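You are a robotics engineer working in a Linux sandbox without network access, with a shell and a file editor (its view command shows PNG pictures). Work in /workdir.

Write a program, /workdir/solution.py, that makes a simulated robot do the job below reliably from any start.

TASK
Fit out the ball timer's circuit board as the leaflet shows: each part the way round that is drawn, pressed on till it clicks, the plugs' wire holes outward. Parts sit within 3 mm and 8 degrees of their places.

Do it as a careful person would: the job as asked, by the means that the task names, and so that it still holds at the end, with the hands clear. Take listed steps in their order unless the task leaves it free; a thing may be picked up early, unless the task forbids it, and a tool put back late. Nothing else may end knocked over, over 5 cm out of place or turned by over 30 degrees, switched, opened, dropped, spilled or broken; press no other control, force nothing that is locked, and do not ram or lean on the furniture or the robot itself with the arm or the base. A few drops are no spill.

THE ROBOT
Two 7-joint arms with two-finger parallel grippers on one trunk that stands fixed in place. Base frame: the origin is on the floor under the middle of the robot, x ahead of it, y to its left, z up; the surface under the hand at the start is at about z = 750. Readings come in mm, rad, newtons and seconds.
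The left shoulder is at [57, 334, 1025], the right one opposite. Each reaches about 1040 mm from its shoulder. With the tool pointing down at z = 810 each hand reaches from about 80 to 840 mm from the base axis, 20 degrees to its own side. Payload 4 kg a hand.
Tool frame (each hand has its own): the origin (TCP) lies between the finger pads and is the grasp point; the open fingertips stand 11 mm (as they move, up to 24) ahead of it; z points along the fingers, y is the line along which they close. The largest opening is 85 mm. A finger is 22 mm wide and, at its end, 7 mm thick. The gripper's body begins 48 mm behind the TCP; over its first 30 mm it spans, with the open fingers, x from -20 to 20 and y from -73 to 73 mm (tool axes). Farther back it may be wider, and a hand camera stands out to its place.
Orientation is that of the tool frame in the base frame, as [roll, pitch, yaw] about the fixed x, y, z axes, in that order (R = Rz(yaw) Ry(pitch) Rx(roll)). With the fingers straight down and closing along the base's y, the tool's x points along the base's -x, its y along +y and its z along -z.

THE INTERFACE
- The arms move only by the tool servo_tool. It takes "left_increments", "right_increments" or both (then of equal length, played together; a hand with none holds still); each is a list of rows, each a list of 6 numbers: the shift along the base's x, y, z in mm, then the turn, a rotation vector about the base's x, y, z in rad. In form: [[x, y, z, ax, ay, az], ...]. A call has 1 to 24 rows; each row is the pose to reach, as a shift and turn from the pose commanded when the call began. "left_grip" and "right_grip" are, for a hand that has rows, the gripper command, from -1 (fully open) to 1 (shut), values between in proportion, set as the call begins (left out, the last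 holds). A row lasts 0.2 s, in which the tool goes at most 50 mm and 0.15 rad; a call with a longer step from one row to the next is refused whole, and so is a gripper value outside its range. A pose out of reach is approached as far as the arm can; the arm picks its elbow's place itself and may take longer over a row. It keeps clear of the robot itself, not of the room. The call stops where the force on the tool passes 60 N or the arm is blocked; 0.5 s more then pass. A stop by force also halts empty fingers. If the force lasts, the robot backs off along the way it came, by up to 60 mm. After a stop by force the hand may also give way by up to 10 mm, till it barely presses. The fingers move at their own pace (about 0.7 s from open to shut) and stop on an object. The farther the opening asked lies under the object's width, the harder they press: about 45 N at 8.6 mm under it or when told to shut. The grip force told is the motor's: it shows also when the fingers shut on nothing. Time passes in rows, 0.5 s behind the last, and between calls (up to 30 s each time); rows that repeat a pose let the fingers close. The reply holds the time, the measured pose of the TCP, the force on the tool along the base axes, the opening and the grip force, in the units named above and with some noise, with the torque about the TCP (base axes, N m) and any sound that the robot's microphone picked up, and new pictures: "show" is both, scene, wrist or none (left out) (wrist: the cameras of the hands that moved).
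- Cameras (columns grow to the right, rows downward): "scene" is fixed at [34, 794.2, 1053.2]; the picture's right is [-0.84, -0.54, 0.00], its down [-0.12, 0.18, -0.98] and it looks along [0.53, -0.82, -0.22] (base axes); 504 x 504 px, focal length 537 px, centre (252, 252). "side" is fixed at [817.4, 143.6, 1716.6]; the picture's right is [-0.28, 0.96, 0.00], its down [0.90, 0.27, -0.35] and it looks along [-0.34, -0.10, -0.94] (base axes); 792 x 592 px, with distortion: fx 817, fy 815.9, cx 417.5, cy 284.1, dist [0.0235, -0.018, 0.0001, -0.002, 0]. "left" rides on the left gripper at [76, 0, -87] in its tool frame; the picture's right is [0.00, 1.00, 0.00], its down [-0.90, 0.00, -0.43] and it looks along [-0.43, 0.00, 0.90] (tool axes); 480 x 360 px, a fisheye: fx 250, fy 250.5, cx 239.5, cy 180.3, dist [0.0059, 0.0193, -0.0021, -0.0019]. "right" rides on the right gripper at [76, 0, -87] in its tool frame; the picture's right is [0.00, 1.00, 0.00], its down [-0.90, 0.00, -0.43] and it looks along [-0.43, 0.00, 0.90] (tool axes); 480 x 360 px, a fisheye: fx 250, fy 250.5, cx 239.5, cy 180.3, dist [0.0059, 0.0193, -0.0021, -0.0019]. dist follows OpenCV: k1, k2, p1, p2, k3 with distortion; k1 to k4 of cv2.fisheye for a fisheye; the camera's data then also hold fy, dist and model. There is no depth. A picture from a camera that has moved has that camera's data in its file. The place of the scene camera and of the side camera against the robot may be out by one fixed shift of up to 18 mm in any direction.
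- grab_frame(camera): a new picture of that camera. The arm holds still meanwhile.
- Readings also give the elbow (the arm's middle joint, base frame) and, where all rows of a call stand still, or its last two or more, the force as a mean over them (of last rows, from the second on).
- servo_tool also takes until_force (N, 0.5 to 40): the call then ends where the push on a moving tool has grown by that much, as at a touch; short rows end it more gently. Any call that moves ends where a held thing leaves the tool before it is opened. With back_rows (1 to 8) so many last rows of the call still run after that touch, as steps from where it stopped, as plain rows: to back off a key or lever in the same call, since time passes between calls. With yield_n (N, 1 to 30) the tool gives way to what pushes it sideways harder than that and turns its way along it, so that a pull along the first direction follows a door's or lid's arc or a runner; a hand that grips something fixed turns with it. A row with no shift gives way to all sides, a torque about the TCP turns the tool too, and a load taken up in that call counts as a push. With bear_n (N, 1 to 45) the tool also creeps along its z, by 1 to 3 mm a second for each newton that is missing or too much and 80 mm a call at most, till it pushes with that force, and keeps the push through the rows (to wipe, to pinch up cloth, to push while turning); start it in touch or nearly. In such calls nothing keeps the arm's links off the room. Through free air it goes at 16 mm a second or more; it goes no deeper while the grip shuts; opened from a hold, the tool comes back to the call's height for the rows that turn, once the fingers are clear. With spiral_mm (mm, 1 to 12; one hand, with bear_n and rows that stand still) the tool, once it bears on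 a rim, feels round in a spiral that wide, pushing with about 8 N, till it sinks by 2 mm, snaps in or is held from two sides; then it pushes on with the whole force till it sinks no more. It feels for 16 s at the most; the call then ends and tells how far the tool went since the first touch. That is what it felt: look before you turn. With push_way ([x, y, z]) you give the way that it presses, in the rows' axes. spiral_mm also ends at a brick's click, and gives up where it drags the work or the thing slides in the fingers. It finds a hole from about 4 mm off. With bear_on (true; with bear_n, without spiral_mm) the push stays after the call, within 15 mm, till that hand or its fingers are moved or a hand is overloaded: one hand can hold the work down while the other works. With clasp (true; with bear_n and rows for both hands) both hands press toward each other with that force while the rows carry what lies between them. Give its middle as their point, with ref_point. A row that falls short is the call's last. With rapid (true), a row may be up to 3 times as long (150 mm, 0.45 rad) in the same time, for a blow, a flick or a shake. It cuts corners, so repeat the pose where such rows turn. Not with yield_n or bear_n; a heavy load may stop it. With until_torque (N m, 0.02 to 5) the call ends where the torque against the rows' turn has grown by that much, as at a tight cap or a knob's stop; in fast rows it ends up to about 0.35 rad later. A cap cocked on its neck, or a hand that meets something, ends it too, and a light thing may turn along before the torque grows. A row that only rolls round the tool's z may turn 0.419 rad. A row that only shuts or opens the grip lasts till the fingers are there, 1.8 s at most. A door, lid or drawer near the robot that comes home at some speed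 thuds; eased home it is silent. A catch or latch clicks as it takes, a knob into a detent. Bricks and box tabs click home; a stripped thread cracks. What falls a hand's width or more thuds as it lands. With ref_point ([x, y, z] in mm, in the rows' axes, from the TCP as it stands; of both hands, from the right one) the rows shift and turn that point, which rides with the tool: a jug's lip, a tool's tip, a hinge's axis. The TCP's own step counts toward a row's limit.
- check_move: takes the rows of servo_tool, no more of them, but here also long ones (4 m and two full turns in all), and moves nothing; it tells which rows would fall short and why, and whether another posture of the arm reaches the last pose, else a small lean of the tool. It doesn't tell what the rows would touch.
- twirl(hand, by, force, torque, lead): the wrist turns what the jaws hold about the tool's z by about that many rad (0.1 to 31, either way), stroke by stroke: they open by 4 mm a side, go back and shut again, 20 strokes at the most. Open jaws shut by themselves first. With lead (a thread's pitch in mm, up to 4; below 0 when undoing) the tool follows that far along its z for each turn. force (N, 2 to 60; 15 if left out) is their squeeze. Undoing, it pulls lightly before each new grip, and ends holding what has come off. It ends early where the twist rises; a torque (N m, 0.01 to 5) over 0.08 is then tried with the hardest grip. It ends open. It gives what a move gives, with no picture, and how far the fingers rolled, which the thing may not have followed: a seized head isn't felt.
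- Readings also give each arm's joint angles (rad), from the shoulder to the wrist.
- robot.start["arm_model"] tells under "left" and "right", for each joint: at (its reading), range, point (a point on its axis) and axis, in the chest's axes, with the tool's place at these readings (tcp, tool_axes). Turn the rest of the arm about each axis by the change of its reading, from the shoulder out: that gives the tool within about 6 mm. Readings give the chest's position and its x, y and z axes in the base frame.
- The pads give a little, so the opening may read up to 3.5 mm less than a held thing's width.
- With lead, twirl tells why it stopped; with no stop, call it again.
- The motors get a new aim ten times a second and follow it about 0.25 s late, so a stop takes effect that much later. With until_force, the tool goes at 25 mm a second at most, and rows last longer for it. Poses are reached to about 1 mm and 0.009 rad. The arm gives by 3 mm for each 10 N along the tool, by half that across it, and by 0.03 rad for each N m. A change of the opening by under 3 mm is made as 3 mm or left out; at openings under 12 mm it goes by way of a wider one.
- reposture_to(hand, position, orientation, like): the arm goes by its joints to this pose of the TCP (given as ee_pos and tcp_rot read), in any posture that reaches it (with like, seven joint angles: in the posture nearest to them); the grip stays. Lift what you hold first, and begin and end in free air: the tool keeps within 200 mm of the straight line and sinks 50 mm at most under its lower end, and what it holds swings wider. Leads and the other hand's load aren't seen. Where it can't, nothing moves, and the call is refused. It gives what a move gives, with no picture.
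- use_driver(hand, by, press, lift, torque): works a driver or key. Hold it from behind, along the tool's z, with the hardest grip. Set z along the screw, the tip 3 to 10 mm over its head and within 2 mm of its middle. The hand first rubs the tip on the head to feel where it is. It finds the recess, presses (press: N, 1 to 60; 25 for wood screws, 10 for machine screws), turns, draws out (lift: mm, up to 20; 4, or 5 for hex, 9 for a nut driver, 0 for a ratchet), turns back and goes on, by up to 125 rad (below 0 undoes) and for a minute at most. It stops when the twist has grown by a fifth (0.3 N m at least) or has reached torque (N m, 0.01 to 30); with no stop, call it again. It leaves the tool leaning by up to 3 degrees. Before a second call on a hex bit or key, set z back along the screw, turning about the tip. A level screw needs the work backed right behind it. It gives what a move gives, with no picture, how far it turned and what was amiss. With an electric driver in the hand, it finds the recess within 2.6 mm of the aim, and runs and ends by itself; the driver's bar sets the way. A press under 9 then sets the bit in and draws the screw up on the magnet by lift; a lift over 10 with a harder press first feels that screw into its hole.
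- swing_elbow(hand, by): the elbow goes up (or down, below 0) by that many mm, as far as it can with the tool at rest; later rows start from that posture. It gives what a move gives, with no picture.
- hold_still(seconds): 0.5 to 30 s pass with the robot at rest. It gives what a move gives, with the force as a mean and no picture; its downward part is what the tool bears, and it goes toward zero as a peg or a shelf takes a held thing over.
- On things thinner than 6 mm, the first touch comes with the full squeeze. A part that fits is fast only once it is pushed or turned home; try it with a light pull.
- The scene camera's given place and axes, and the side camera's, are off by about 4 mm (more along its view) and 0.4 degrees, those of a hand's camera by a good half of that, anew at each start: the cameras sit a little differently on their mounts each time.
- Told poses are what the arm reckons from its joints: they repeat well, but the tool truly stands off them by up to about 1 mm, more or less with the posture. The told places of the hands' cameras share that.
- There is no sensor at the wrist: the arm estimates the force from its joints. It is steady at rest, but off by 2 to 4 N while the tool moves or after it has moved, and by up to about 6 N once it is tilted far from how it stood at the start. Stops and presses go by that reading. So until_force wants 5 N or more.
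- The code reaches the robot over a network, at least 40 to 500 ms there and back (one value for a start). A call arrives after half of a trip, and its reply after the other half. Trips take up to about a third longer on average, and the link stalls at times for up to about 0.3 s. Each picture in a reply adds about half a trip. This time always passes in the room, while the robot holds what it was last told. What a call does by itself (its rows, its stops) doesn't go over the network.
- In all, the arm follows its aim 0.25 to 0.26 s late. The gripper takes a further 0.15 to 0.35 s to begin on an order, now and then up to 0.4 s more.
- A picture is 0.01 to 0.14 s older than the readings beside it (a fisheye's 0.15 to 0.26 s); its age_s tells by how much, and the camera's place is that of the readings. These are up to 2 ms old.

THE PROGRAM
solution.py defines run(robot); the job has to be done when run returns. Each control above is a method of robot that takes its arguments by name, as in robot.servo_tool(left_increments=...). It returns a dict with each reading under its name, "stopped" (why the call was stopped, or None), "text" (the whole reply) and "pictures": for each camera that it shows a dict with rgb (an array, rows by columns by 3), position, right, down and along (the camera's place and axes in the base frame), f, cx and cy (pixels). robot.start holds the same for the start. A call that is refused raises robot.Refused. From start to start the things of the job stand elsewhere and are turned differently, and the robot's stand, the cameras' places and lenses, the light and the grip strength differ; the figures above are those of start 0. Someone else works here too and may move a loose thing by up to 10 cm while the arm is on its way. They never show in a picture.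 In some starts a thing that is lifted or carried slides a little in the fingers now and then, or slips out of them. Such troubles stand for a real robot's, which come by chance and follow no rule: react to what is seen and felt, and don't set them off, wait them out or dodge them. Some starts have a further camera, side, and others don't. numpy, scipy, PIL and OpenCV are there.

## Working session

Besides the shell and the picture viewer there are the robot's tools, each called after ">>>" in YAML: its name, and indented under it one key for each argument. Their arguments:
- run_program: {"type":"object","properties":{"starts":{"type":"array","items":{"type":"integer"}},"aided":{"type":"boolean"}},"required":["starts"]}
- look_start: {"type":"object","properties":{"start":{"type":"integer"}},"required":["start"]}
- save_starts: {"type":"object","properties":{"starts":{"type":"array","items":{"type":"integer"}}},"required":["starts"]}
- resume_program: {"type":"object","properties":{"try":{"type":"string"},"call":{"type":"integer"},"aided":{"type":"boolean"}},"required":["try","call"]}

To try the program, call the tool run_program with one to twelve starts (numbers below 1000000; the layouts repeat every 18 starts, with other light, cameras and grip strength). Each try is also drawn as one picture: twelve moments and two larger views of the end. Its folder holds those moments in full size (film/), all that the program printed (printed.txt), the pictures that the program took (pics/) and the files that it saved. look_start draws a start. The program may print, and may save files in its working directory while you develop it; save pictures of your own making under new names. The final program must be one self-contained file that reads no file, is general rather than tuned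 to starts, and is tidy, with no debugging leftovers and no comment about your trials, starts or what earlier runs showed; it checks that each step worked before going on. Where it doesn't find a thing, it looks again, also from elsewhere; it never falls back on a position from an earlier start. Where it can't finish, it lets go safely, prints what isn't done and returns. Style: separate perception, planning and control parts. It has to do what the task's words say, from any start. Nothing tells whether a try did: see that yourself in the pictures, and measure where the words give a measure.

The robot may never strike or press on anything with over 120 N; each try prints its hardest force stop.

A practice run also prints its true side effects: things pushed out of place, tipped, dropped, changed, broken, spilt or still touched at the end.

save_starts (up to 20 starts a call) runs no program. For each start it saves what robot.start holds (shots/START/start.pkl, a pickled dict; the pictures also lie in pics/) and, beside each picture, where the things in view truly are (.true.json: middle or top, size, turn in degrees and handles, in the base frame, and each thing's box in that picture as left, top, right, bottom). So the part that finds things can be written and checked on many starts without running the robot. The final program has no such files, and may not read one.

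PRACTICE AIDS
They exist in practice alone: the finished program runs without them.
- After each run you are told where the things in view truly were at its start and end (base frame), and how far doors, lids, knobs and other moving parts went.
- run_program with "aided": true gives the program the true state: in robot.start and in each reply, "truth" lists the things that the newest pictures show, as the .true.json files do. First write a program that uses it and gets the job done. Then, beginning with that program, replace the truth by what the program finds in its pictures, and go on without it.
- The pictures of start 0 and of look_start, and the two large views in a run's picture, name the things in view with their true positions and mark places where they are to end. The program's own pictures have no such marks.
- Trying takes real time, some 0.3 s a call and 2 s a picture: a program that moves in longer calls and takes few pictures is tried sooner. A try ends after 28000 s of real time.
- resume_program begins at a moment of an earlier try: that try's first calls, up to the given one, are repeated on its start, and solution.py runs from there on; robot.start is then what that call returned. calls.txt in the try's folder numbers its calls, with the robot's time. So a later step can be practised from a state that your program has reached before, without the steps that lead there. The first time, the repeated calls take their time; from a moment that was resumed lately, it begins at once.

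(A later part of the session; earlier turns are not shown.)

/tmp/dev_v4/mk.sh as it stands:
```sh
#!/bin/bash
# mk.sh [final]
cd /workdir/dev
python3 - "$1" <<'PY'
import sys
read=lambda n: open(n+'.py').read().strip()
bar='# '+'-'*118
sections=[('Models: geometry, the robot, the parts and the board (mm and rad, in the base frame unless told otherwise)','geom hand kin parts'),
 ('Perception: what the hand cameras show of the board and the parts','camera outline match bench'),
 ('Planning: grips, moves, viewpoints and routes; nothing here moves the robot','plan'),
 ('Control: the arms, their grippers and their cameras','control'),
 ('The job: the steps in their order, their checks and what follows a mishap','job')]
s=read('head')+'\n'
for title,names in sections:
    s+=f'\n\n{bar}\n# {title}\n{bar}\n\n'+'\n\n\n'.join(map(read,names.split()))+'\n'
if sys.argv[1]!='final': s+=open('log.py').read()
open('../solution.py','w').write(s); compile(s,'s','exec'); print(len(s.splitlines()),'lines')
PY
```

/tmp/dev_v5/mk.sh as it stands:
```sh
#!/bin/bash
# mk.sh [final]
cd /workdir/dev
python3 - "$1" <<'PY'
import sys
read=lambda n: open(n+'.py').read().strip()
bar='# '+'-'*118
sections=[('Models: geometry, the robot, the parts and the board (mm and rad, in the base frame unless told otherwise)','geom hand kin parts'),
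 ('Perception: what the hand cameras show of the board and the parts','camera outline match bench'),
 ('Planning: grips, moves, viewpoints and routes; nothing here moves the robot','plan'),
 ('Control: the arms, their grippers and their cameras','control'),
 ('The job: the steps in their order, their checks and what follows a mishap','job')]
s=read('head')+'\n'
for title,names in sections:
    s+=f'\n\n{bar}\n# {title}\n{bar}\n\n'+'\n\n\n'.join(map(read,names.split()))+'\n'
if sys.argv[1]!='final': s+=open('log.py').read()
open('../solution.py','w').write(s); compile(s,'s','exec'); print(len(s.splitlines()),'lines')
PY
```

```bash
cd /workdir/dev; cat job.py; cat exp2.py
```

```text
class Job:
    """Fits the parts one after the other, looking before each step and checking after it."""

    ROUNDS, TRIES, SEARCHES, SURE = 2, 20, 3, 18.0

    def __init__(self, robot):
        link = Link(robot)
        self.arms = [Arm(link, "right"), Arm(link, "left")]
        self.bench, self.busy, self.parked = None, self.arms[0], []

    def go(self, arm, goal):
        """Takes an arm to a pose, with the other one out of its way."""
        for other in self.arms:
            if other is not arm:
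                self.park(other)
        self.busy, self.parked = arm, [other for other in self.parked if other is not arm]
        return self.travel(arm, goal)

    def travel(self, arm, goal):
        if not self.bench:
            return arm.travel(goal, TABLE_HEIGHT + 170, [])
        return arm.travel(goal, self.bench.base.top, self.bench.grounds() + self.bench.obstacles())

    def park(self, arm):
        rest = Pose(aimed(0, 0), arm.model.shoulder + [270, 210 * arm.model.side, 35])
        if arm not in self.parked and self.travel(arm, rest):
            self.parked.append(arm)

    def picture(self, arm):
        return self.bench.prepare(arm.picture())

    def nearer_arm(self, place):
        """The arm for a look at a place: the busy one, unless that lies well over on the other's side."""
        return self.busy if self.busy.model.side * place[1] > -100 else self.arms[int(place[1] > 0)]

    def look(self, arm, target, azimuth, slant):
        """A list with the close picture of a point from one side, or an empty one where the camera can't get there."""
        direction = turn(Z, azimuth) @ turn(Y, np.radians(slant)) @ Z
        tool = viewpoint(self.bench, arm.model, arm.joints, target, direction)
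        return [self.picture(arm)] if tool and self.go(arm, tool) else []

    def look_twice(self, arm, target):
        return self.look(arm, target, QUARTER, 22) + self.look(arm, target, -QUARTER, 22)

    def locate_board(self):
        """Looks over the table from one place after another till the board shows; None where it doesn't."""
        for ahead, aside in itertools.product((560, 440, 660), (0, 1, -1)):
            arm = self.arms[aside > 0]
            if self.go(arm, camera_at([ahead, 250 * aside, TABLE_HEIGHT + 340], 40)):
                board, share = find_board(arm.picture(), TABLE_HEIGHT + MAT_OVER_TABLE + PCB_OVER_MAT)
                if share > 0.5:
                    return board
        return None

    def survey(self, round_):
        """Pictures the whole mat from above, each round from other places, and takes the board's pose from them."""
        shots, (back, height) = [], ((-70, 275), (-100, 235), (-40, 235))[round_ % 3]
        for arm in sorted(self.arms, key=lambda arm: arm is not self.busy):
            for aside in (60, 190, 320)[::1 if arm is self.busy else -1]:
                place = self.bench.frame.apply([-arm.model.side * (aside + 30 * (round_ % 3)), back, height])
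                if self.go(arm, camera_at(place, 25)):
                    shots.append((arm, self.picture(arm)))
        views = [view.correct(arm.mount.place) for arm, view in shots]
        if not self.bench.follow_board(views, 4):
            self.bench.board = self.locate_board() or self.bench.board
        return views

    def look_over_board(self):
        places = self.bench.board.apply([[-50, 0, 0], [50, 0, 0]])
        return [view for place in places for view in self.look_twice(self.nearer_arm(place), place)]

    def search(self, kind, round_):
        """Looks for a part that has gone missing, all over the mat and from close by on the board."""
        bench, views = self.bench, self.survey(round_) + self.look_over_board()
        bench.update(views, bench.PARTS_AREA, matches_on_board(bench, views, bench.PARTS_AREA, kind, FAINT))

    def check_board(self):
        """Strikes off the sockets whose part has clicked in but doesn't show there any more."""
        bench, views = self.bench, self.look_over_board()
        if bench.follow_board(views, 2):
            bare = Bench(bench.board)
            views = [bare.prepare(view) for view in views]
            bench.filled = [socket for socket in bench.filled
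                            if not shows_empty(views, socket.kind, bench.seat(socket))]

    def inspect(self, part, mishap):
        """Looks at a part and its neighbours from close by, from more sides while in doubt; None if it isn't there.

        After a mishap it may lie any way up, and on the board."""
        bench, kind, place = self.bench, part.kind, part.pose.p
        arm, area = self.nearer_arm(place), bench.area_round(place, 65)
        bar = FAINT if part.quality < CLEAR and bench.on_board(place) else CLEAR
        views = self.look_twice(arm, place)
        bench.loose.remove(part)
        if not views:
            return None
        bench.update(views, area, matches_on_board(bench, views, area, kind, CLEAR) if mishap else ())
        near = [other for other in bench.candidates(kind) if np.linalg.norm((other.pose.p - place)[:2]) < 25]
        if not near and not bench.on_board(place):
            return None
        bench.loose = [other for other in bench.loose if other not in near[:1]]
        part = identify(kind, views, near[0].pose.p if near else place, bench)
        side = max(part.pose.R.T, key=lambda axis: np.hypot(axis[0], axis[1]))
        for azimuth in np.arctan2(side[1], side[0]) + QUARTER * np.array([0, 2, 1, 3]):
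            as_expected = not mishap and part.pose.R[2, 2] > 0.9
            if part.quality > bar and part.margin < self.SURE / (1 + as_expected):
                views += self.look(arm, part.pose.p, azimuth, 48)
                part = identify(kind, views, part.pose.p, bench)
        if part.quality < bar:
            return None
        bench.loose.append(part)
        return part

    def pick(self, arm, part, transfer):
        """Takes a part up after a last look at it; False, with the hand open and raised, where that fails."""
        grip, goal = transfer.grip, transfer.source @ transfer.grip.pose
        if not self.go(arm, goal.shifted(Z * HOVER)):
            return False
        if not (self.bench.on_board(part.pose.p) or still_there(part, self.picture(arm))):
            return False
        arm.open_to(transfer.opening)
        met = arm.touch_down(goal, 0)
        if met is None or met < 3:
            if met is not None:
                arm.lift(0.8)
            if not arm.grasp(part.kind, grip):
                arm.open_to(transfer.opening)
        arm.lift(HOVER)
        return arm.load is not None

    def put_down(self, arm, part, target, grip):
        """Sets a held part on the mat and lets go of it."""
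        goal = target @ grip.pose
        if not self.go(arm, goal.shifted(Z * 25)):
            goal = Pose(arm.pose.R, np.r_[arm.pose.p[:2], goal.p[2]])
        arm.touch_down(goal, 8)
        arm.lift(0.5)
        self.let_go(arm, part, grip)

    def let_go(self, arm, part, grip):
        """Opens the fingers, draws them up and takes the part to lie under them."""
        held = arm.pose @ grip.pose.inverse()
        part.pose, part.quality = Pose(held.R, np.r_[held.p[:2], self.bench.floor(held.p) + 9]), 1.0
        arm.open_to(grip.width + 7)
        arm.lift(HOVER)

    def offer(self, arm, part, transfer):
        """Brings a held part over its socket, aims by a last look and pushes it on, at one place after another."""
        bench, grip = self.bench, transfer.grip
        on_board = bench.board.inverse() @ transfer.target @ grip.pose
        if not (self.go(arm, (bench.board @ on_board).shifted(Z * 25)) and arm.holds_as_gripped()):
            return MISSED
        view, held = self.picture(arm), Part(part.kind, arm.pose @ grip.pose.inverse())
        if not bench.follow_board([view], 0.3, [block_of(held, 1)]):
            return MISSED
        outcomes = (arm.push_on(aim) for aim in aims(bench.board @ on_board, slide_in_hand(held, view)))
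        return next((outcome for outcome in outcomes if outcome != MISSED), MISSED)

    def handle(self, part, socket):
        """Makes a part's next move toward a socket; False after a mishap."""
        bench = self.bench
        handling = Handling(bench, [arm.model for arm in self.arms], self.busy.model, part, socket)
        transfer = handling.next_transfer()
        if not transfer:
            bench.letdowns.append(part.pose.p)
            part.stuck = True
            return False
        arm = next(arm for arm in self.arms if arm.model is transfer.arm)
        try:
            if not self.pick(arm, part, transfer):
                bench.letdowns.append(part.pose.p)
                bench.failed_picks.append(transfer.source @ transfer.grip.pose)
                if part.quality < CLEAR:
                    bench.loose.remove(part)
                return False
            if not transfer.seats:
                self.put_down(arm, part, transfer.target, transfer.grip)
                return True
            outcome = self.offer(arm, part, transfer)
            if outcome == MISSED:
                self.put_down(arm, part, handling.way_back(transfer), transfer.grip)
                bench.board = self.locate_board() or bench.board
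                return False
        except Dropped:
            outcome = MISSED
        self.let_go(arm, part, transfer.grip)
        if outcome == HOME or outcome == CAUGHT and arm.push_down(bench.seat(socket).apply(Z * part.kind.size / 2)):
            bench.loose.remove(part)
            bench.filled.append(socket)
        return socket in bench.filled

    def fit(self, socket):
        """Gets a part of the right kind on to a socket, by way of the mat where it has to be turned or handed over."""
        bench, searches, searched, mishap = self.bench, 0, False, False
        for _ in range(self.TRIES):
            candidates = bench.candidates(socket.kind)
            if socket in bench.filled or not candidates and searches >= self.SEARCHES:
                return
            if not candidates or not searched and bench.short_of(socket.kind):
                searches, searched, mishap = searches + 1, True, True
                self.search(socket.kind, searches)
            else:
                part = self.inspect(candidates[0], mishap)
                if not part and candidates[0].quality > PLAIN:
                    searched = False
                mishap |= not (part and self.handle(part, socket))

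    def fit_all(self):
        """Finds the board and the parts, and fills the sockets; a second round takes up what the first one left."""
        board = self.locate_board()
        if not board:
            return
        self.bench = bench = Bench(board)
        views = self.survey(0)
        bench.follow_board(self.look_twice(self.nearer_arm(board.p), board.p), 2)
        bench.frame = bench.board
        bench.update(views, bench.PARTS_AREA)
        for _ in range(self.ROUNDS):
            if len(bench.filled) < len(SOCKETS):
                for socket in SOCKETS:
                    self.fit(socket)
                self.check_board()

    def withdraw(self):
        """Sets down what a hand still holds and takes both hands clear."""
        for arm in self.arms:
            try:
                if arm.load is not None:
                    arm.load = None
                    arm.touch_down(Pose(arm.pose.R, np.r_[arm.pose.p[:2], self.bench.table.top + 25]), 8)
                    arm.open_to(arm.gap + 9)
                    arm.lift(HOVER)
                self.park(arm)
            except arm.link.robot.Refused as refusal:
                print(f"The {arm.name} hand could not be taken clear: {refusal}")

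    def report(self):
        missing = [socket for socket in SOCKETS if not self.bench or socket not in self.bench.filled]
        for socket in missing:
            print(f"Not done: the {socket.kind.name} at {socket.label}.")
        if not missing:
            print("All parts are fitted.")


def run(robot):
    job = Job(robot)
    try:
        job.fit_all()
    except Exception as error:
        print(f"The work was broken off: {error!r}")
    job.withdraw()
    job.report()


_rng = np.random.default_rng()
_done = set()
_offer0 = Job.offer
def _offer(self, arm, part, transfer):
    key = tuple(np.round(self.bench.board.inverse().apply(transfer.target.p) / 10).tolist())
    first = key not in _done
    _done.add(key)
    if first and _rng.uniform() < 0.6:
        on = self.bench.board.inverse().apply(transfer.target.p)
        f = _rng.uniform(0, 1)
        spot = self.bench.board.apply([np.clip(on[0] + _rng.normal(0, 30), -85, 85), on[1] * f + (1 - f) * -60, on[2] + _rng.uniform(25, 45)])
        goal = Pose(transfer.target.R, spot) @ transfer.grip.pose
        if self.go(arm, goal):
            L('   TEST DROP', f'c{CALLS[0]}', self.bench.board.inverse().apply(spot))
            arm.load = None
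            arm.servo([[k * 6.0, 0, 0, 0, 0, 0] for k in range(1, 4)], transfer.grip.width + 8)
            arm.lift(10)
            arm.servo(arm.STILL, 0)
            raise Dropped
    return _offer0(self, arm, part, transfer)
Job.offer = _offer
```

```bash
cd /workdir/dev; cat bench.py; cat /tmp/d4b.py /tmp/d5.py
```

```text
@dataclass(eq=False)
class Block:
    """A box, or a cylinder about its z."""

    pose: Pose
    half: np.ndarray
    round: bool = False

    @property
    def top(self):
        return self.pose.p[2] + self.half[2]

    def distance(self, points):
        local = np.abs((points - self.pose.p) @ self.pose.R)
        if self.round:
            local[..., 0], local[..., 1] = np.hypot(local[..., 0], local[..., 1]), 0
        beyond = local - self.half
        return np.linalg.norm(np.maximum(beyond, 0), axis=-1) + np.minimum(beyond.max(axis=-1), 0)


def block_of(part, margin=0.0):
    return Block(part.pose, part.kind.size / 2 + margin, part.kind.round)


def slab(frame, x, y, top, size):
    """A box with the middle of its top at a point of a frame."""
    return Block(frame @ Pose(UPRIGHT, np.array([x, y, top - size[2] / 2])), np.array(size) / 2)


def distances(points, blocks):
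    return np.min([block.distance(points) for block in blocks], axis=0)


def clearance(points, blocks):
    return distances(points, blocks).min() if blocks else np.inf


class Bench:
    """What is known of the work place: the mat, the board, the loose parts and the filled sockets.

    `frame` is the board's first pose, which tells where the mat and the leaflet are; `board` follows its shifts.
    `failed_picks` holds the tool's poses, and `letdowns` the places, at which no part could be taken."""

    PARTS_AREA = (-480, 480), (-188, 88)

    def __init__(self, board):
        self.frame, self.board, self.loose, self.filled = board, board, [], []
        self.failed_picks, self.letdowns = [], []

    def seat(self, socket):
        """The pose of a part that is home in its socket."""
        return self.board @ Pose(UPRIGHT, np.array([socket.x, socket.y, SEAT_HEIGHT + socket.kind.size[2] / 2]))

    @property
    def mat(self):
        return slab(self.frame, 0, MAT_OFFSET, -PCB_OVER_MAT, (*MAT_SIZE, 100))

    @property
    def base(self):
        return slab(self.board, 0, 0, 0, (*BASE_SIZE, 100))

    @property
    def table(self):
        return slab(self.frame, 0, 213, -PCB_OVER_MAT - MAT_OVER_TABLE, (2000, 800, 100))

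    @property
    def leaflet(self):
        """The frame of the leaflet's sloping face, at the middle of its foot."""
        return self.frame @ Pose(turn(X, np.arctan(1.5)), np.array([0, 83, -PCB_OVER_MAT - MAT_OVER_TABLE]))

    def grounds(self):
        return [self.table, self.mat, self.base]

    def seated(self):
        return [block_of(Part(socket.kind, self.seat(socket))) for socket in self.filled]

    def fittings(self):
        """What stands on the board: the seated parts, and the feet and pins of the empty sockets."""
        return self.seated() + [slab(self.board, socket.x, socket.y, top, (*(share * socket.kind.size[:2]), top))
                                for socket in SOCKETS if socket not in self.filled
                                for share, top in ((0.95, SEAT_HEIGHT), (0.5, PIN_HEIGHT))]

    def faces(self, eye):
        """The (corners, paint) that the board and what is fixed on it show to an eye, the farthest first."""
        leaflet = self.board.inverse().apply(self.leaflet.apply(raised(oblong(600, 100, 0, 62), 0)))
        shadow = oblong(BASE_SIZE[0] + 60, 50, 0, 80)
        plates = [*on_top("dark", -PCB_OVER_MAT, shadow), (leaflet, "any"),
                  *on_top("pale", -PCB_OVER_MAT, oblong(*BASE_SIZE)), *on_top("pale", -8, oblong(*BASE_SIZE)),
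                  *on_top("pcb", 0, oblong(*PCB_SIZE))]
        flat = [(dashes(corners, 4)[:, :3], paint) for corners, paint in plates]
        for paint, scale, heights in (("white", 1, [0]), ("black", 0.9, [0, SEAT_HEIGHT]), ("pins", 0.3, [6])):
            flat += [(raised(socket.outline * scale + [socket.x, socket.y], z), paint)
                     for socket in SOCKETS for z in heights]
        faces = [(self.board.apply(corners), paint) for corners, paint in flat]
        for socket in sorted(self.filled, key=lambda socket: -np.linalg.norm(self.seat(socket).p - eye)):
            seat, kind = self.seat(socket), socket.kind
            faces += [(seat.apply(corners), paint) for (corners, paint, _), normal in zip(kind.faces, kind.normals)
                      if (seat.inverse().apply(eye) - corners[0]) @ normal > 0]
        return faces

    def prepare(self, view):
        """Tells a picture what is known of its light and its background."""
        view.balance(self.mat_points())
        view.expect(self.faces(view.camera.p))
        return view

    def obstacles(self, but=None):
        """The blocks that a hand has to keep off, with the leaflet as a slope and what stands behind it as one box."""
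        leaflet = slab(self.leaflet, 0, 361, 0, (2000, 722, 300))
        clutter = slab(self.frame, 0, 325, 100, (2000, 400, 200))
        loose = [block_of(part, 1.5) for part in self.likely_parts() if part is not but]
        return [leaflet, clutter] + self.fittings() + loose

    def floor(self, point):
        """The height of the table, the mat or the board under a point."""
        under = np.r_[point[:2], self.table.top - 25]
        return max([block.top for block in self.grounds() if block.distance(under) < 0], default=self.table.top)

    def on_board(self, point):
        return self.floor(point) > self.mat.top

    def places(self, near, reach, drop):
        """Where, near a point, the middle of a part can be that reaches `drop` below its middle."""
        flat = grid(near * [1, 1, 0], reach, max(0.5, reach / 20))
        floors = {self.floor(point) for point in near + raised(circle(15), 0)}
        fittings = [block for block in self.fittings() if block.distance(np.r_[near[:2], self.base.top]) < reach + 12]
        floors |= {round(block.top) for block in fittings} | {self.base.top + 6 for _ in fittings}
        places = np.vstack([flat + Z * (floor + drop) for floor in floors])
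        room = distances(places, self.grounds() + fittings)
        return places[(room >= min(4, room.max())) & (room <= max(drop + 7.5, room.min()))]

    def wanted(self, kind):
        """How many sockets still wait for a part of a kind."""
        return sum(socket.kind is kind and socket not in self.filled for socket in SOCKETS)

    def promise(self, part):
        """A part's quality, less where it shows among the board's fittings or where taking a part has failed."""
        place = part.pose.p
        failures = sum(np.linalg.norm(place - letdown) < part.kind.radius for letdown in self.letdowns)
        return part.quality * 0.6 ** (failures + self.on_board(place))

    def ranked(self, kind):
        return sorted((part for part in self.loose if part.kind is kind), key=self.promise, reverse=True)

    def candidates(self, kind):
        """The parts of a kind in the order to take them; a likely one that is in the way, on the board, goes first."""
        free = [part for part in self.ranked(kind) if not part.stuck]
        first = [part for part in free[:self.wanted(kind)] if part.quality > CLEAR and self.on_board(part.pose.p)]
        return first + [part for part in free if part not in first]

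    def short_of(self, kind):
        """Whether fewer parts of a kind are known than are wanted, leaving out those that there is cause to doubt."""
        return sum(self.promise(part) >= min(part.quality, CLEAR) for part in self.candidates(kind)) < self.wanted(kind)

    def likely_parts(self):
        """The loose parts that are taken for real: the best of each kind that is still wanted, and the plain finds."""
        return [part for kind in KINDS for rank, part in enumerate(self.ranked(kind)) if rank < self.wanted(kind)
                or part.quality > PLAIN and (self.wanted(kind) or not self.on_board(part.pose.p))]

    def follow_board(self, views, rise, hiding=()):
        """Takes the board's pose from these pictures; False where they don't show it about where it was."""
        board, share = fit_board(self.board, views, self.seated() + list(hiding), rise)
        if share > 0.55:
            self.board = board
        return share > 0.55

    def update(self, views, area, fallen=()):
        """Replaces what is known of the loose parts beside the board, in an area, by what these pictures show.

        `fallen` holds the (match, kind) of parts that were found on the board."""
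        def unseen(part):
            place = part.pose.p
            return not nearest_views(views, place) or self.on_board(place) or not self.within(place, area, -4)

        found = [Part(kind, match.pose, match.share, match.score)
                 for match, kind in [*matches_by_colour(self, views, area), *fallen] if self.within(match.pose.p, area)]
        self.loose = apart(found + [part for part in self.loose if unseen(part)])

    def within(self, point, area, margin=0.0):
        local = self.frame.inverse().apply(point)
        return all(low - margin < value < high + margin for value, (low, high) in zip(local, area))

    def area_round(self, point, reach):
        return [np.clip([value - reach, value + reach], *limits)
                for value, limits in zip(self.frame.inverse().apply(point), self.PARTS_AREA)]

    def mat_points(self):
        points = self.mat.pose.apply(lattice(np.linspace(-330, 330, 45), np.linspace(-118, 118, 18), [50]))
        return points[self.base.distance(points) > 15]


def plan_view(views, plane, xs, ys, pitch):
    """The colours on a plane, each place taken from the nearest picture that shows it, with the places."""
    columns, rows = np.meshgrid(np.arange(*xs, pitch), np.arange(*ys, pitch))
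    points = plane.apply(np.dstack([columns, rows, 0 * rows]))
    light, nearest = np.ones(points.shape, np.float32), np.full(rows.shape, np.inf)
    for view in views:
        pixels, distance = view.project(points), np.linalg.norm(points - view.camera.p, axis=-1)
        better = (sample(view.clear, pixels) > 0.99) & (distance < nearest)
        light[better], nearest[better] = (sample(view.rgb, pixels) / view.grey)[better], distance[better]
    return light, points


def find_board(view, height):
    """The board in a picture, as the green oblong whose lines fit best, with the share of these that fit."""
    plane = Pose(UPRIGHT, np.r_[view.camera.p[:2], height])
    light, points = plan_view([view], plane, (-400, 500), (-500, 500), 2.0)
    green = (light[..., 1] > 1.25 * light[..., 0]) & (light[..., 1] > 1.1 * light[..., 2])
    green = cv2.morphologyEx(green.astype(np.uint8), cv2.MORPH_CLOSE, np.ones((5, 5)))
    green = cv2.morphologyEx(green, cv2.MORPH_OPEN, np.ones((3, 3)))
    fits = [(plane, 0.0)]
    for contour in cv2.findContours(green, cv2.RETR_EXTERNAL, cv2.CHAIN_APPROX_NONE)[0]:
        corners = cv2.boxPoints(cv2.minAreaRect(points[contour[:, 0, 1], contour[:, 0, 0], :2].astype(np.float32)))
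        sides = sorted([corners[1] - corners[0], corners[2] - corners[1]], key=np.linalg.norm, reverse=True)
        if np.abs(np.linalg.norm(sides, axis=1) / PCB_SIZE - 1).max() < 0.25:
            for yaw in np.arctan2(*sides[0][::-1]) + np.array([0, np.pi]):
                guess = Pose(turn(Z, yaw), np.r_[corners.mean(axis=0), height])
                fits.append(fit_board(guess, [view], [], 8))
    return max(fits, key=lambda fit: fit[1])


def spots(image, points):
    """Where a map stands out over a part's size against every side, the clearest first."""
    smooth = cv2.GaussianBlur(image, (0, 0), 3.5)
    contrast = smooth - cv2.morphologyEx(smooth, cv2.MORPH_OPEN, cv2.getStructuringElement(cv2.MORPH_ELLIPSE, (31, 31)))
    ridges = [cv2.morphologyEx(smooth, cv2.MORPH_OPEN, np.ones(shape)) for shape in ((1, 61), (61, 1))]
    contrast = cv2.GaussianBlur(np.minimum(contrast, smooth - np.maximum(*ridges)), (0, 0), 2)
    peaks = (contrast >= cv2.dilate(contrast, np.ones((15, 15)))) & (contrast > 0.3)
    return points[peaks][np.argsort(-contrast[peaks])]


def match_spot(bench, views, kind, spot, reach):
    """The best way for a part to lie near a spot, by the two nearest pictures; None where none shows the spot."""
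    patches = [Patch(view, spot, kind, reach + 8) for view in nearest_views(views, spot)]
    if not patches:
        return None
    on_board = bench.base.distance(spot) < 10
    peaks = resting_matches(patches if on_board else patches[:1], bench, reach, 3.5 / kind.radius, kind.rests[:3])
    slack = 1 if on_board else 3
    return max(polish(patches, peak.pose.R, grid(peak.pose.p, slack, 1, (X, Y, Z)), [Z], [3]) for peak in peaks[:3])


def matches_by_colour(bench, views, area):
    """The (match, kind) at each spot beside the board that has the colour of a part that is still wanted."""
    light, points = plan_view(views, bench.frame.shifted(-Z * 8), *np.add(area, (-30, 30)), 1.0)
    maps, _ = colour_maps(light, 1.0)
    beside_board = (bench.base.distance(points) > 4).astype(np.float32)
    for kind in filter(bench.wanted, KINDS):
        showing = np.max([maps[colour] for colour in kind.colours], axis=0) * beside_board
        for spot in [spot for spot in spots(showing, points) if bench.within(spot, area, 6)][:7]:
            match = match_spot(bench, views, kind, spot, kind.radius if kind.radius > 20 else 8)
            if match and match.share > 0.1:
                yield match, kind


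def matches_on_board(bench, views, area, kind, bar):
    """The (match, kind) of the likeliest places for a part that fell on the board, as far as they pass a bar."""
    tiles = bench.board.apply(lattice(np.arange(-90, 91, 30), np.arange(-45, 46, 30), [9]))
    matches = [match_spot(bench, views, kind, tile, 16) for tile in tiles if bench.within(tile, area, 15)]
    matches = [match for match in matches
               if match and match.share > bar and bench.base.distance(match.pose.p - 40 * Z) < 4]
    return [(match, kind) for match in sorted(matches)[-4:]]


def apart(parts):
    """The parts that don't overlap one with a higher score."""
    kept = []
    for part in sorted(parts, key=lambda part: -part.score):
        if all(block_of(other).distance(part.pose.p) > 4 for other in kept):
            kept.append(part)
    return kept
exec(open('/tmp/d3.py').read().split("if __name__")[0])
R={}
for f in sys.argv[2:]:
    for k,B,V,kind,t,c,on in cases(f):
        if not (on or t["tilt"]>3 and not kind.name.endswith("lamp")): continue
        rng=np.random.default_rng(k)
        p=identify(kind,V[:2],c+rng.normal(0,1.5,3),B)
        tilt=np.degrees(angle_between(p.pose.R[:,2],Z)); e=np.linalg.norm(p.pose.p-c); per=360/kind.ways
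        dy=0 if kind.round or t['tilt']>30 else (np.degrees(np.arctan2(p.pose.R[1,0],p.pose.R[0,0]))-t['yaw']+per/2)%per-per/2
        R[f,k,kind.name,tuple(c)]=(p.quality,min(p.margin,99),abs(tilt-t['tilt']),e,abs(dy),'board' if on else 'wood' if B.floor(c)<B.mat.top else 'mat')
pickle.dump(R,open(sys.argv[1],'wb'))
import pickle,sys,numpy as np
np.set_printoptions(suppress=True,precision=2,linewidth=170)
A,B=(pickle.load(open(f,'rb')) for f in sys.argv[1:3])
for g in sorted({(k[2],v[5]) for k,v in A.items()}):
    o=[]
    for R in (A,B):
        r=np.array([v[:5] for k,v in R.items() if (k[2],v[5])==g]); bad=(r[:,2]>12)|(r[:,3]>3)|(r[:,4]>10)
        o.append(f'q {r[:,0].min():.2f} {np.median(r[:,0]):.2f} m {np.median(r[:,1]):.0f} e {np.median(r[:,3]):.1f} bad {bad.sum()} sure-bad {(bad&(r[:,1]>9)).sum()}')
    print(f'{g[0][:10]:10} {g[1]:5} {len(r):3}',*o,sep=' | ')
```

```bash
cd /workdir; RUNS=$(cd runs; for d in 02[2-5]_*; do [ -f $d/shots.pkl ] && echo $d; done); echo $RUNS; rm -f /tmp/r_old.pkl /tmp/r_new.pkl; (SRC=/tmp/dev_v5 timeout 560 python3 /tmp/d4b.py /tmp/r_old.pkl $RUNS & timeout 560 python3 /tmp/d4b.py /tmp/r_new.pkl $RUNS; wait); python3 /tmp/d5.py /tmp/r_old.pkl /tmp/r_new.pkl
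```

```text
022_start42 022_start43 022_start47 022_start52 023_start49 023_start50 023_start51 023_start53 024_start54 024_start55 024_start57 024_start58 025_start56 025_start59 025_start62 025_start63 025_start64 025_start66 025_start69 025_start71
buzzer     board   2 | q 0.27 0.32 m 9 e 2.9 bad 1 sure-bad 0 | q 0.27 0.32 m 9 e 2.9 bad 1 sure-bad 0
buzzer     mat    11 | q 0.47 0.57 m 1 e 1.3 bad 0 sure-bad 0 | q 0.47 0.57 m 1 e 1.3 bad 0 sure-bad 0
buzzer     wood    1 | q 0.49 0.49 m 36 e 2.9 bad 0 sure-bad 0 | q 0.49 0.49 m 36 e 2.9 bad 0 sure-bad 0
controller board   6 | q 0.40 0.46 m 99 e 1.0 bad 1 sure-bad 0 | q 0.40 0.46 m 99 e 1.0 bad 1 sure-bad 0
controller mat     6 | q 0.48 0.66 m 55 e 1.2 bad 1 sure-bad 1 | q 0.48 0.66 m 55 e 1.2 bad 1 sure-bad 1
display    board   3 | q 0.32 0.43 m 52 e 1.9 bad 0 sure-bad 0 | q 0.32 0.43 m 52 e 1.9 bad 0 sure-bad 0
display    mat     6 | q 0.21 0.73 m 0 e 2.2 bad 2 sure-bad 0 | q 0.21 0.73 m 0 e 2.2 bad 2 sure-bad 0
display    wood    1 | q 0.61 0.61 m 99 e 0.5 bad 0 sure-bad 0 | q 0.61 0.61 m 99 e 0.5 bad 0 sure-bad 0
green lamp board   3 | q 0.21 0.27 m 30 e 1.1 bad 0 sure-bad 0 | q 0.21 0.27 m 30 e 1.1 bad 0 sure-bad 0
red lamp   board   5 | q 0.66 0.69 m 76 e 0.6 bad 1 sure-bad 1 | q 0.66 0.69 m 76 e 0.6 bad 1 sure-bad 1
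relay      board   7 | q 0.69 0.77 m 0 e 0.6 bad 0 sure-bad 0 | q 0.69 0.77 m 0 e 0.6 bad 0 sure-bad 0
relay      mat     8 | q 0.54 0.89 m 0 e 0.9 bad 1 sure-bad 0 | q 0.54 0.89 m 0 e 0.9 bad 1 sure-bad 0
speed knob board   1 | q 0.57 0.57 m 18 e 0.5 bad 0 sure-bad 0 | q 0.57 0.57 m 18 e 0.5 bad 0 sure-bad 0
speed knob mat     2 | q 0.57 0.61 m 3 e 0.7 bad 0 sure-bad 0 | q 0.57 0.61 m 3 e 0.7 bad 0 sure-bad 0
terminal p board   5 | q 0.39 0.53 m 37 e 0.9 bad 0 sure-bad 0 | q 0.39 0.53 m 37 e 0.9 bad 0 sure-bad 0
terminal p mat     4 | q 0.74 0.89 m 1 e 0.7 bad 0 sure-bad 0 | q 0.74 0.89 m 1 e 0.7 bad 0 sure-bad 0
terminal p wood    2 | q 0.62 0.65 m 2 e 1.3 bad 1 sure-bad 0 | q 0.62 0.65 m 2 e 1.3 bad 1 sure-bad 0
white butt board   2 | q 0.58 0.61 m 0 e 0.5 bad 0 sure-bad 0 | q 0.58 0.61 m 0 e 0.5 bad 0 sure-bad 0
white butt mat     3 | q 0.77 0.82 m 0 e 0.8 bad 0 sure-bad 0 | q 0.77 0.82 m 0 e 0.8 bad 0 sure-bad 0
white butt wood    1 | q 0.76 0.76 m 1 e 0.7 bad 0 sure-bad 0 | q 0.76 0.76 m 1 e 0.7 bad 0 sure-bad 0
yellow but board   3 | q 0.71 0.74 m 16 e 0.8 bad 0 sure-bad 0 | q 0.71 0.74 m 16 e 0.8 bad 0 sure-bad 0
yellow but mat     8 | q 0.66 0.81 m 0 e 1.1 bad 1 sure-bad 0 | q 0.66 0.81 m 0 e 1.1 bad 1 sure-bad 0
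```

```bash
cd /workdir/dev; ./mk.sh; cat exp2.py >> ../solution.py; cat log.py | head -120
```

```text
1933 lines


import pickle, time, traceback
np.set_printoptions(suppress=True, precision=1, linewidth=200)
SHOTS, TAG, LOG, JOB, LAST, PLAN = [], [''], open('log.txt', 'w'), [None], [None], [None]
NAMES = {'display module': DISPLAY, 'controller module': CONTROLLER, 'relay': RELAY, 'red lamp': RED_LAMP, 'green lamp': GREEN_LAMP,
         'buzzer': BUZZER, 'speed knob': KNOB, 'yellow button cap': YELLOW_CAP, 'white button cap': WHITE_CAP, 'terminal plug': PLUG}
def V(v): return '[' + ' '.join(f'{x:.1f}' if abs(x) < 50 else f'{x:.0f}' for x in v) + ']'
def L(*a):
    print(f"{JOB[0].arms[0].link.readings['t']:.0f}" if JOB[0] else '', *[V(x) if isinstance(x, np.ndarray) else x for x in a], file=LOG, flush=True)
def _err(kind, pose):
    T = [t for t in LAST[0] or [] if NAMES.get(t['name']) is kind]
    tilt = np.degrees(angle_between(pose.R[:, 2], Z))
    if not T: return f'tilt {tilt:.0f} at {V(pose.p)}'
    t = min(T, key=lambda t: np.linalg.norm(pose.p - t['centre'])); per = 360 / kind.ways
    dy = 0 if kind.round or t['tilt'] > 45 else (np.degrees(np.arctan2(pose.R[1, 0], pose.R[0, 0])) - t['yaw'] + per / 2) % per - per / 2
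    return f"err {V(pose.p - t['centre'])} t{tilt:.0f}/{t['tilt']} y{dy:.0f}"
def _wrap(owner, name, after, before=None):
    raw = owner[name] if isinstance(owner, dict) else getattr(owner, name)
    def f(*a, **k):
        if before: before(*a, **k)
        r = raw(*a, **k); after(r, *a, **k); return r
    owner.__setitem__(name, f) if isinstance(owner, dict) else setattr(owner, name, f)
CALLS = [0]
def _call(r, self, tool, **a):
    CALLS[0] += 1
    LAST[0] = r.get('truth') or LAST[0]
    if tool == 'grab_frame':
        pic = dict(r['pictures'][a['camera']]); b = JOB[0].bench
        pic.update(hand=a['camera'], tag=TAG[0], truth=r.get('truth'), call=CALLS[0], board=b and (b.board.R, b.board.p), frame=b and (b.frame.R, b.frame.p),
            filled=b and [SOCKETS.index(s) for s in b.filled], place=[x for x in JOB[0].arms if x.name == a['camera']][0].mount.place,
            read={k: v for k, v in self.readings.items() if k not in ('pictures', 'truth', 'arm_model', 'text')})
        SHOTS.append(pic)
    else:
        heard = [l for l in r['text'].splitlines() if 'heard' in l and l != 'heard: snap']
        if (r['stopped'] and 'as much as was asked' not in r['stopped']) or heard:
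            L('   STOP', f'c{CALLS[0]}', tool, (r['stopped'] or '')[:130], *heard)
def _lean(R): return np.degrees(np.arctan2(R[2, 0], -R[2, 2]))
def _plan(p, self):
    if not p: return L('  PLAN NONE', f'c{CALLS[0]}', _lies(self.kind))
    a, b = p.source @ p.grip.pose, p.target @ p.grip.pose; PLAN[0] = p
    L(f"  plan c{CALLS[0]} {'L' if p.arm.side > 0 else 'R'} {'seat' if p.seats else 'RESCUE' if self.style is TIGHT else 'stage'} lean {_lean(a.R):.0f}>{_lean(b.R):.0f} w{p.grip.width:.0f}+{p.opening - p.grip.width:.0f} cost {p.cost:.1f} cover {pad_cover(self.kind, p.grip.pose, p.grip.width):.2f}")
def _tag(t): return lambda *a, **k: TAG.__setitem__(0, t)
def _still(r, part, view):
    m = best_place([Patch(view, part.pose.p, part.kind, 9)], part.pose.R, grid(part.pose.p, 6, 0.25))
    L(f"   pick #{len(SHOTS) - 1} {r} q {m.share:.2f} moved", (m.pose.p - part.pose.p)[:2])
    SHOTS[-1].update(kind=part.kind.name, expect=(part.pose.R, part.pose.p))
def _slide(r, part, view):
    L(f"   seat #{len(SHOTS) - 1} slide", r @ view.tool.R, *(['was', _err(part.kind, part.pose)] if LAST[0] else []))
    SHOTS[-1].update(kind=part.kind.name, expect=(part.pose.R, part.pose.p))
def _board(r, board, views, *a):
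    T = [t for t in LAST[0] or [] if t['name'] == 'timer circuit board']
    L(f"   board {r[1]:.2f} yaw {np.degrees(np.arctan2(r[0].R[1, 0], r[0].R[0, 0])):.1f}", 'err' if T else 'at', r[0].p - ([*T[0]['centre'][:2], 774] if T else 0))
PRESS = []
def _bear(r, self, force):
    T = [t for t in LAST[0] or [] if t['name'] in NAMES]
    t = min(T, key=lambda t: np.linalg.norm(self.pose.p - t['centre'])) if T else None
    PRESS.append((r, self.read('wrist_force'), t and t['tilt']))
def _home(r, self, goal, forces, *a):
    base = goal.p[2] - (6 if forces[0] == 6 else 3)
    L('   home' if forces[0] == 6 else '   TOP', f'c{CALLS[0]}', r[0], 'z', np.array([p[0] for p in PRESS]) - base, 'Fz', ' '.join(f'{p[1][2]:.0f}' for p in PRESS),
      'side %.0f' % max(np.hypot(*p[1][:2]) for p in PRESS), 'tilt', max(p[2] or 0 for p in PRESS), 'xy', (self.pose.p - goal.p)[:2], 'rot %.1f' % np.degrees(np.linalg.norm(rotvec(self.pose.R @ goal.R.T)))); PRESS.clear()
def _list(r, self, views, area, fallen=()):
    SHOTS[-1].update(update=(len(views), np.array(area)))
    if len(views) > 3 or fallen: L('  loose', f'#{len(SHOTS) - 1}', *[f'{p.kind.name[:5]}{p.quality:.2f}' + (V(self.board.inverse().apply(p.pose.p)) if self.on_board(p.pose.p) else '') for p in self.loose if len(views) > 3 or self.on_board(p.pose.p)])
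def _lies(kind):
    B = JOB[0].bench
    T = [t for t in LAST[0] or [] if NAMES.get(t['name']) is kind and all(np.linalg.norm(B.seat(s).p - t['centre']) > 6 for s in B.filled)]
    return 'LIES ' + ' '.join(V(B.board.inverse().apply(t['centre'])) + f"t{t['tilt']}" for t in T)
G = globals()
_wrap(Link, 'call', _call)
_wrap(Handling, 'next_transfer', _plan)
_wrap(G, 'identify', lambda p, kind, views, *a: L(f"  ident #{len(SHOTS) - 1} n{len(views)} q {p.quality:.2f} m {p.margin:.0f}", _err(kind, p.pose)))
_wrap(G, 'still_there', _still)
_wrap(G, 'slide_in_hand', _slide)
_wrap(G, 'fit_board', _board)
_wrap(Bench, 'update', _list)
_wrap(Job, 'fit', lambda r, self, s: s in self.bench.filled or L('FAILED', s.label), lambda self, s: s in self.bench.filled or L('==', s.label))
_wrap(Job, 'survey', lambda *a: 0, _tag('survey'))
_wrap(Job, 'search', lambda r, self, kind, *a: L('  searched', _lies(kind)), lambda *a: L('  SEARCH'))
_wrap(Job, 'inspect', lambda r, self, part, *a: r or L('  NOT THERE', self.bench.board.inverse().apply(part.pose.p), f'{part.quality:.2f}', _lies(part.kind)), _tag('inspect'))
_wrap(Job, 'pick', lambda r, self, arm, *a: r or L('   PICK FAILED', f'gap {arm.gap:.1f}'), _tag('pick'))
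_wrap(Job, 'offer', lambda r, self, arm, *a: r != MISSED or L('   SEAT FAILED', f'gap {arm.gap:.1f}'), _tag('seat'))
_wrap(Job, 'let_go', lambda *a: 0, lambda self, arm, *a: arm.load is None and L('   DROPPED at', arm.pose.p))
_wrap(Job, 'go', lambda r, self, arm, goal, **k: r or L('   GO FAILED', arm.name, goal.p, arm.pose.p))
_wrap(Arm, 'touch_down', lambda r, self, goal, beyond: (beyond == 8 or r is not None and not beyond) and L('   touch', r if r is None else round(r, 1), f'gap {self.gap:.1f}'))
def _empty(r, views, kind, seat):
    P = [Patch(view, seat.p, kind, 5) for view in nearest_views(views, seat.p)]
    CHECK.append(f"{kind.name[:3]} {best_place(P, seat.R, grid(seat.p, 2, 0.5, (X, Y, Z))).share:.2f}" if P else 'unseen')
CHECK = []
_wrap(G, 'shows_empty', _empty)
_wrap(Job, 'check_board', lambda *a: (L('CHECK', *CHECK), CHECK.clear()), _tag('check'))
_wrap(Arm, 'bear', _bear)
_wrap(Arm, 'press', _home)
_wrap(Job, '__init__', lambda r, self, robot: JOB.__setitem__(0, self))
_fit_all = Job.fit_all
def _safe(self):
    try: _fit_all(self)
    except Exception: L(traceback.format_exc()[-1500:]); raise
Job.fit_all = _safe
_run = run
def run(robot):
    t0 = time.time()
    try: _run(robot)
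    except Exception: print(traceback.format_exc()[-1500:])
    L('end real', round(time.time() - t0), 'pics', len(SHOTS), *[x.mount.place for x in JOB[0].arms])
    pickle.dump(SHOTS, open('shots.pkl', 'wb'))
```

>>> run_program:
  starts: [72,75,78,85]
  aided: true

```text
start 72: the program ran to its end; ended at 3516 s after 1341 calls; force stops 0; side effects: none; picture: runs/035_start72/film.png
truly, at the start (base frame, mm): display module middle [688.0, 306.0, 765.0], turned 96.0 degrees; controller module middle [674.0, -167.0, 764.0], turned -12.0 degrees; relay middle [475.0, 122.0, 765.0], turned 175.0 degrees; relay middle [496.0, -212.0, 765.0], turned 3.0 degrees; red lamp middle [486.0, 75.0, 763.0], turned 31.0 degrees; green lamp middle [532.0, 187.0, 763.0], turned -94.0 degrees; buzzer middle [563.0, 263.0, 763.0], turned 162.0 degrees; speed knob middle [506.0, 17.0, 765.0], turned -92.0 degrees; yellow button cap middle [579.0, 413.0, 755.0], turned 38.0 degrees; white button cap middle [492.0, 219.0, 762.0], turned -159.0 degrees; terminal plug middle [510.0, 101.0, 764.0], turned -83.0 degrees; terminal plug middle [652.0, -254.0, 764.0], turned 42.0 degrees; grey work board middle [590.0, 60.0, 753.0], turned -90.0 degrees; timer circuit board middle [640.0, 60.0, 770.0], turned -90.0 degrees; ctrl key middle [815.0, 540.0, 854.0], slid to -0.0 (shut 0.0, open 2.0); fn key middle [827.0, 523.0, 854.0], slid to -0.0 (shut 0.0, open 2.0)
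truly, at the end (base frame, mm): display module middle [676.0, 112.0, 786.0], turned -90.0 degrees; controller module middle [638.0, 112.0, 784.0], turned -90.0 degrees; relay middle [676.0, 20.0, 785.0], turned -90.0 degrees; relay middle [640.0, 20.0, 785.0], turned -90.0 degrees; red lamp middle [676.0, 58.0, 787.0], turned 165.0 degrees; green lamp middle [640.0, 58.0, 787.0], turned -94.0 degrees; buzzer middle [603.0, 18.0, 783.0], turned -35.0 degrees; speed knob middle [603.0, 58.0, 786.0], turned -135.0 degrees; yellow button cap middle [603.0, 130.0, 782.0], turned 0.0 degrees; white button cap middle [603.0, 96.0, 782.0], turned 90.0 degrees; terminal plug middle [628.0, -18.0, 784.0], turned -91.0 degrees; terminal plug middle [670.0, -18.0, 784.0], turned -90.0 degrees
truly, parts that move: ctrl key slides from 0 (shut) to 2 (open) mm: -0 at the start, -0 to -0 on the way, -0 at the end; fn key slides from 0 (shut) to 2 (open) mm: -0 at the start, -0 to -0 on the way, -0 at the end; alt key slides from 0 (shut) to 2 (open) mm: -0 at the start, -0 to -0 on the way, -0 at the end; left shift key slides from 0 (shut) to 2 (open) mm: -0 at the start, -0 to -0 on the way, -0 at the end; carrying handle turns from 0 (shut) to 90 (open) degrees: 0 at the start, 0 to 0 on the way, 0 at the end; space key slides from 0 (shut) to 2 (open) mm: -0 at the start, -0 to -0 on the way, -0 at the end; left arrow key slides from 0 (shut) to 2 (open) mm: -0 at the start, -0 to -0 on the way, -0 at the end; up arrow key slides from 0 (shut) to 2 (open) mm: -0 at the start, -0 to -0 on the way, -0 at the end
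All parts are fitted.

start 75: the program ran to its end; ended at 4033 s after 1688 calls; force stops 0; side effects: none; picture: runs/035_start75/film.png
truly, at the start (base frame, mm): display module middle [748.0, 374.0, 765.0], turned -70.0 degrees; controller module middle [711.0, -166.0, 764.0], turned 1.0 degrees; relay middle [673.0, 129.0, 765.0], turned -32.0 degrees; relay middle [700.0, -248.0, 765.0], turned -174.0 degrees; red lamp middle [704.0, 307.0, 763.0], turned 7.0 degrees; green lamp middle [659.0, -201.0, 763.0], turned 16.0 degrees; buzzer middle [617.0, 320.0, 763.0], turned 43.0 degrees; speed knob middle [690.0, 396.0, 765.0], turned 158.0 degrees; yellow button cap middle [618.0, 272.0, 762.0], turned 108.0 degrees; white button cap middle [792.0, 288.0, 762.0], turned 139.0 degrees; terminal plug middle [746.0, -294.0, 757.0], turned 145.0 degrees; terminal plug middle [640.0, -24.0, 764.0], turned 124.0 degrees
truly, at the end (base frame, mm): display module middle [826.0, 112.0, 786.0], turned -90.0 degrees; controller module middle [788.0, 112.0, 784.0], turned -90.0 degrees; relay middle [790.0, 20.0, 785.0], turned -89.0 degrees; relay middle [826.0, 20.0, 785.0], turned -89.0 degrees; red lamp middle [801.0, 70.0, 785.0], turned 118.0 degrees; green lamp middle [790.0, 58.0, 787.0], turned 64.0 degrees; buzzer middle [753.0, 18.0, 783.0], turned -178.0 degrees; speed knob middle [753.0, 58.0, 786.0], turned 13.0 degrees; yellow button cap middle [753.0, 130.0, 782.0], turned 0.0 degrees; white button cap middle [753.0, 96.0, 782.0], turned -180.0 degrees; terminal plug middle [778.0, -18.0, 784.0], turned -90.0 degrees; terminal plug middle [820.0, -18.0, 784.0], turned -90.0 degrees
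truly, parts that move: ctrl key slides from 0 (shut) to 2 (open) mm: -0 at the start, -0 to -0 on the way, -0 at the end; fn key slides from 0 (shut) to 2 (open) mm: -0 at the start, -0 to -0 on the way, -0 at the end; left shift key slides from 0 (shut) to 2 (open) mm: -0 at the start, -0 to -0 on the way, -0 at the end; carrying handle turns from 0 (shut) to 90 (open) degrees: 0 at the start, 0 to 0 on the way, 0 at the end; alt key slides from 0 (shut) to 2 (open) mm: -0 at the start, -0 to -0 on the way, -0 at the end; Z key slides from 0 (shut) to 2 (open) mm: -0 at the start, -0 to -0 on the way, -0 at the end; X key slides from 0 (shut) to 2 (open) mm: -0 at the start, -0 to -0 on the way, -0 at the end
Not done: the red lamp at RED.

start 78: the program ran to its end; ended at 2131 s after 902 calls; force stops 0; side effects: none; picture: runs/035_start78/film.png
truly, at the start (base frame, mm): display module middle [520.0, 333.0, 765.0], turned -121.0 degrees; controller module middle [550.0, -276.0, 764.0], turned 114.0 degrees; relay middle [630.0, -193.0, 765.0], turned 122.0 degrees; relay middle [552.0, -6.0, 765.0], turned -70.0 degrees; red lamp middle [502.0, 380.0, 763.0], turned 32.0 degrees; green lamp middle [599.0, -295.0, 760.0], turned -99.0 degrees; buzzer middle [611.0, 189.0, 763.0], turned 86.0 degrees; speed knob middle [571.0, 337.0, 765.0], turned -97.0 degrees; yellow button cap middle [619.0, 250.0, 762.0], turned -69.0 degrees; white button cap middle [470.0, 23.0, 762.0], turned -24.0 degrees; terminal plug middle [485.0, -100.0, 764.0], turned 124.0 degrees; terminal plug middle [555.0, 32.0, 764.0], turned 9.0 degrees; grey work board middle [590.0, 60.0, 753.0], turned -90.0 degrees; timer circuit board middle [640.0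, 60.0, 770.0], turned -90.0 degrees; ball timer leaflet middle [822.0, 30.0, 883.0], turned -90.0 degrees; craft stick middle [745.0, -350.0, 751.0], turned -78.0 degrees
truly, at the end (base frame, mm): display module middle [676.0, 112.0, 786.0], turned -90.0 degrees; controller module middle [638.0, 113.0, 784.0], turned -90.0 degrees; relay middle [640.0, 20.0, 785.0], turned -90.0 degrees; relay middle [676.0, 20.0, 785.0], turned -90.0 degrees; red lamp middle [676.0, 58.0, 787.0], turned 108.0 degrees; green lamp middle [640.0, 58.0, 787.0], turned 73.0 degrees; buzzer middle [603.0, 18.0, 783.0], turned -45.0 degrees; speed knob middle [603.0, 58.0, 786.0], turned 41.0 degrees; yellow button cap middle [603.0, 130.0, 782.0], turned -180.0 degrees; white button cap middle [603.0, 96.0, 782.0], turned 180.0 degrees; terminal plug middle [670.0, -18.0, 784.0], turned -90.0 degrees; terminal plug middle [628.0, -18.0, 784.0], turned -90.0 degrees
truly, parts that move: alt key slides from 0 (shut) to 2 (open) mm: -0 at the start, -0 to -0 on the way, -0 at the end; space key slides from 0 (shut) to 2 (open) mm: -0 at the start, -0 to -0 on the way, -0 at the end; C key slides from 0 (shut) to 2 (open) mm: -0 at the start, -0 to -0 on the way, -0 at the end; V key slides from 0 (shut) to 2 (open) mm: -0 at the start, -0 to -0 on the way, -0 at the end; ctrl key slides from 0 (shut) to 2 (open) mm: -0 at the start, -0 to -0 on the way, -0 at the end; fn key slides from 0 (shut) to 2 (open) mm: -0 at the start, -0 to -0 on the way, -0 at the end; left shift key slides from 0 (shut) to 2 (open) mm: -0 at the start, -0 to -0 on the way, -0 at the end; carrying handle turns from 0 (shut) to 90 (open) degrees: 0 at the start, 0 to 0 on the way, 0 at the end
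All parts are fitted.

start 85: the program ran to its end; ended at 2318 s after 915 calls; force stops 0; side effects: none; picture: runs/035_start85/film.png
truly, at the start (base frame, mm): display module middle [626.0, 292.0, 765.0], turned -38.0 degrees; controller module middle [708.0, -309.0, 764.0], turned 170.0 degrees; relay middle [657.0, -232.0, 765.0], turned 70.0 degrees; relay middle [472.0, -320.0, 765.0], turned -49.0 degrees; red lamp middle [640.0, -114.0, 763.0], turned -34.0 degrees; green lamp middle [592.0, 197.0, 763.0], turned 126.0 degrees; buzzer middle [511.0, 32.0, 763.0], turned -36.0 degrees; speed knob middle [473.0, 193.0, 765.0], turned -162.0 degrees; yellow button cap middle [480.0, -8.0, 762.0], turned 134.0 degrees; white button cap middle [600.0, 238.0, 762.0], turned 21.0 degrees; terminal plug middle [466.0, -73.0, 764.0], turned -116.0 degrees; terminal plug middle [559.0, -155.0, 764.0], turned 107.0 degrees; grey work board middle [590.0, 10.0, 753.0], turned -90.0 degrees; timer circuit board middle [640.0, 10.0, 770.0], turned -90.0 degrees; ball timer leaflet middle [822.0, -20.0, 883.0], turned -90.0 degrees; craft stick middle [745.0, -400.0, 751.0], turned -78.0 degrees
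truly, at the end (base frame, mm): display module middle [669.0, 58.0, 786.0], turned -94.0 degrees; controller module middle [631.0, 60.0, 784.0], turned -94.0 degrees; relay middle [663.0, -34.0, 785.0], turned -94.0 degrees; relay middle [628.0, -32.0, 785.0], turned -93.0 degrees; red lamp middle [666.0, 4.0, 787.0], turned -111.0 degrees; green lamp middle [630.0, 6.0, 787.0], turned -81.0 degrees; buzzer middle [591.0, -32.0, 783.0], turned -12.0 degrees; speed knob middle [593.0, 8.0, 786.0], turned 100.0 degrees; yellow button cap middle [598.0, 80.0, 782.0], turned -3.0 degrees; white button cap middle [595.0, 46.0, 782.0], turned -4.0 degrees; terminal plug middle [655.0, -72.0, 785.0], turned -93.0 degrees; terminal plug middle [613.0, -69.0, 784.0], turned -93.0 degrees
truly, parts that move: fn key slides from 0 (shut) to 2 (open) mm: -0 at the start, -0 to -0 on the way, -0 at the end; alt key slides from 0 (shut) to 2 (open) mm: -0 at the start, -0 to -0 on the way, -0 at the end; left shift key slides from 0 (shut) to 2 (open) mm: -0 at the start, -0 to -0 on the way, -0 at the end; space key slides from 0 (shut) to 2 (open) mm: -0 at the start, -0 to -0 on the way, -0 at the end; ctrl key slides from 0 (shut) to 2 (open) mm: -0 at the start, -0 to -0 on the way, -0 at the end; carrying handle turns from 0 (shut) to 90 (open) degrees: 0 at the start, 0 to 0 on the way, 0 at the end; Z key slides from 0 (shut) to 2 (open) mm: -0 at the start, -0 to -0 on the way, -0 at the end
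All parts are fitted.
```

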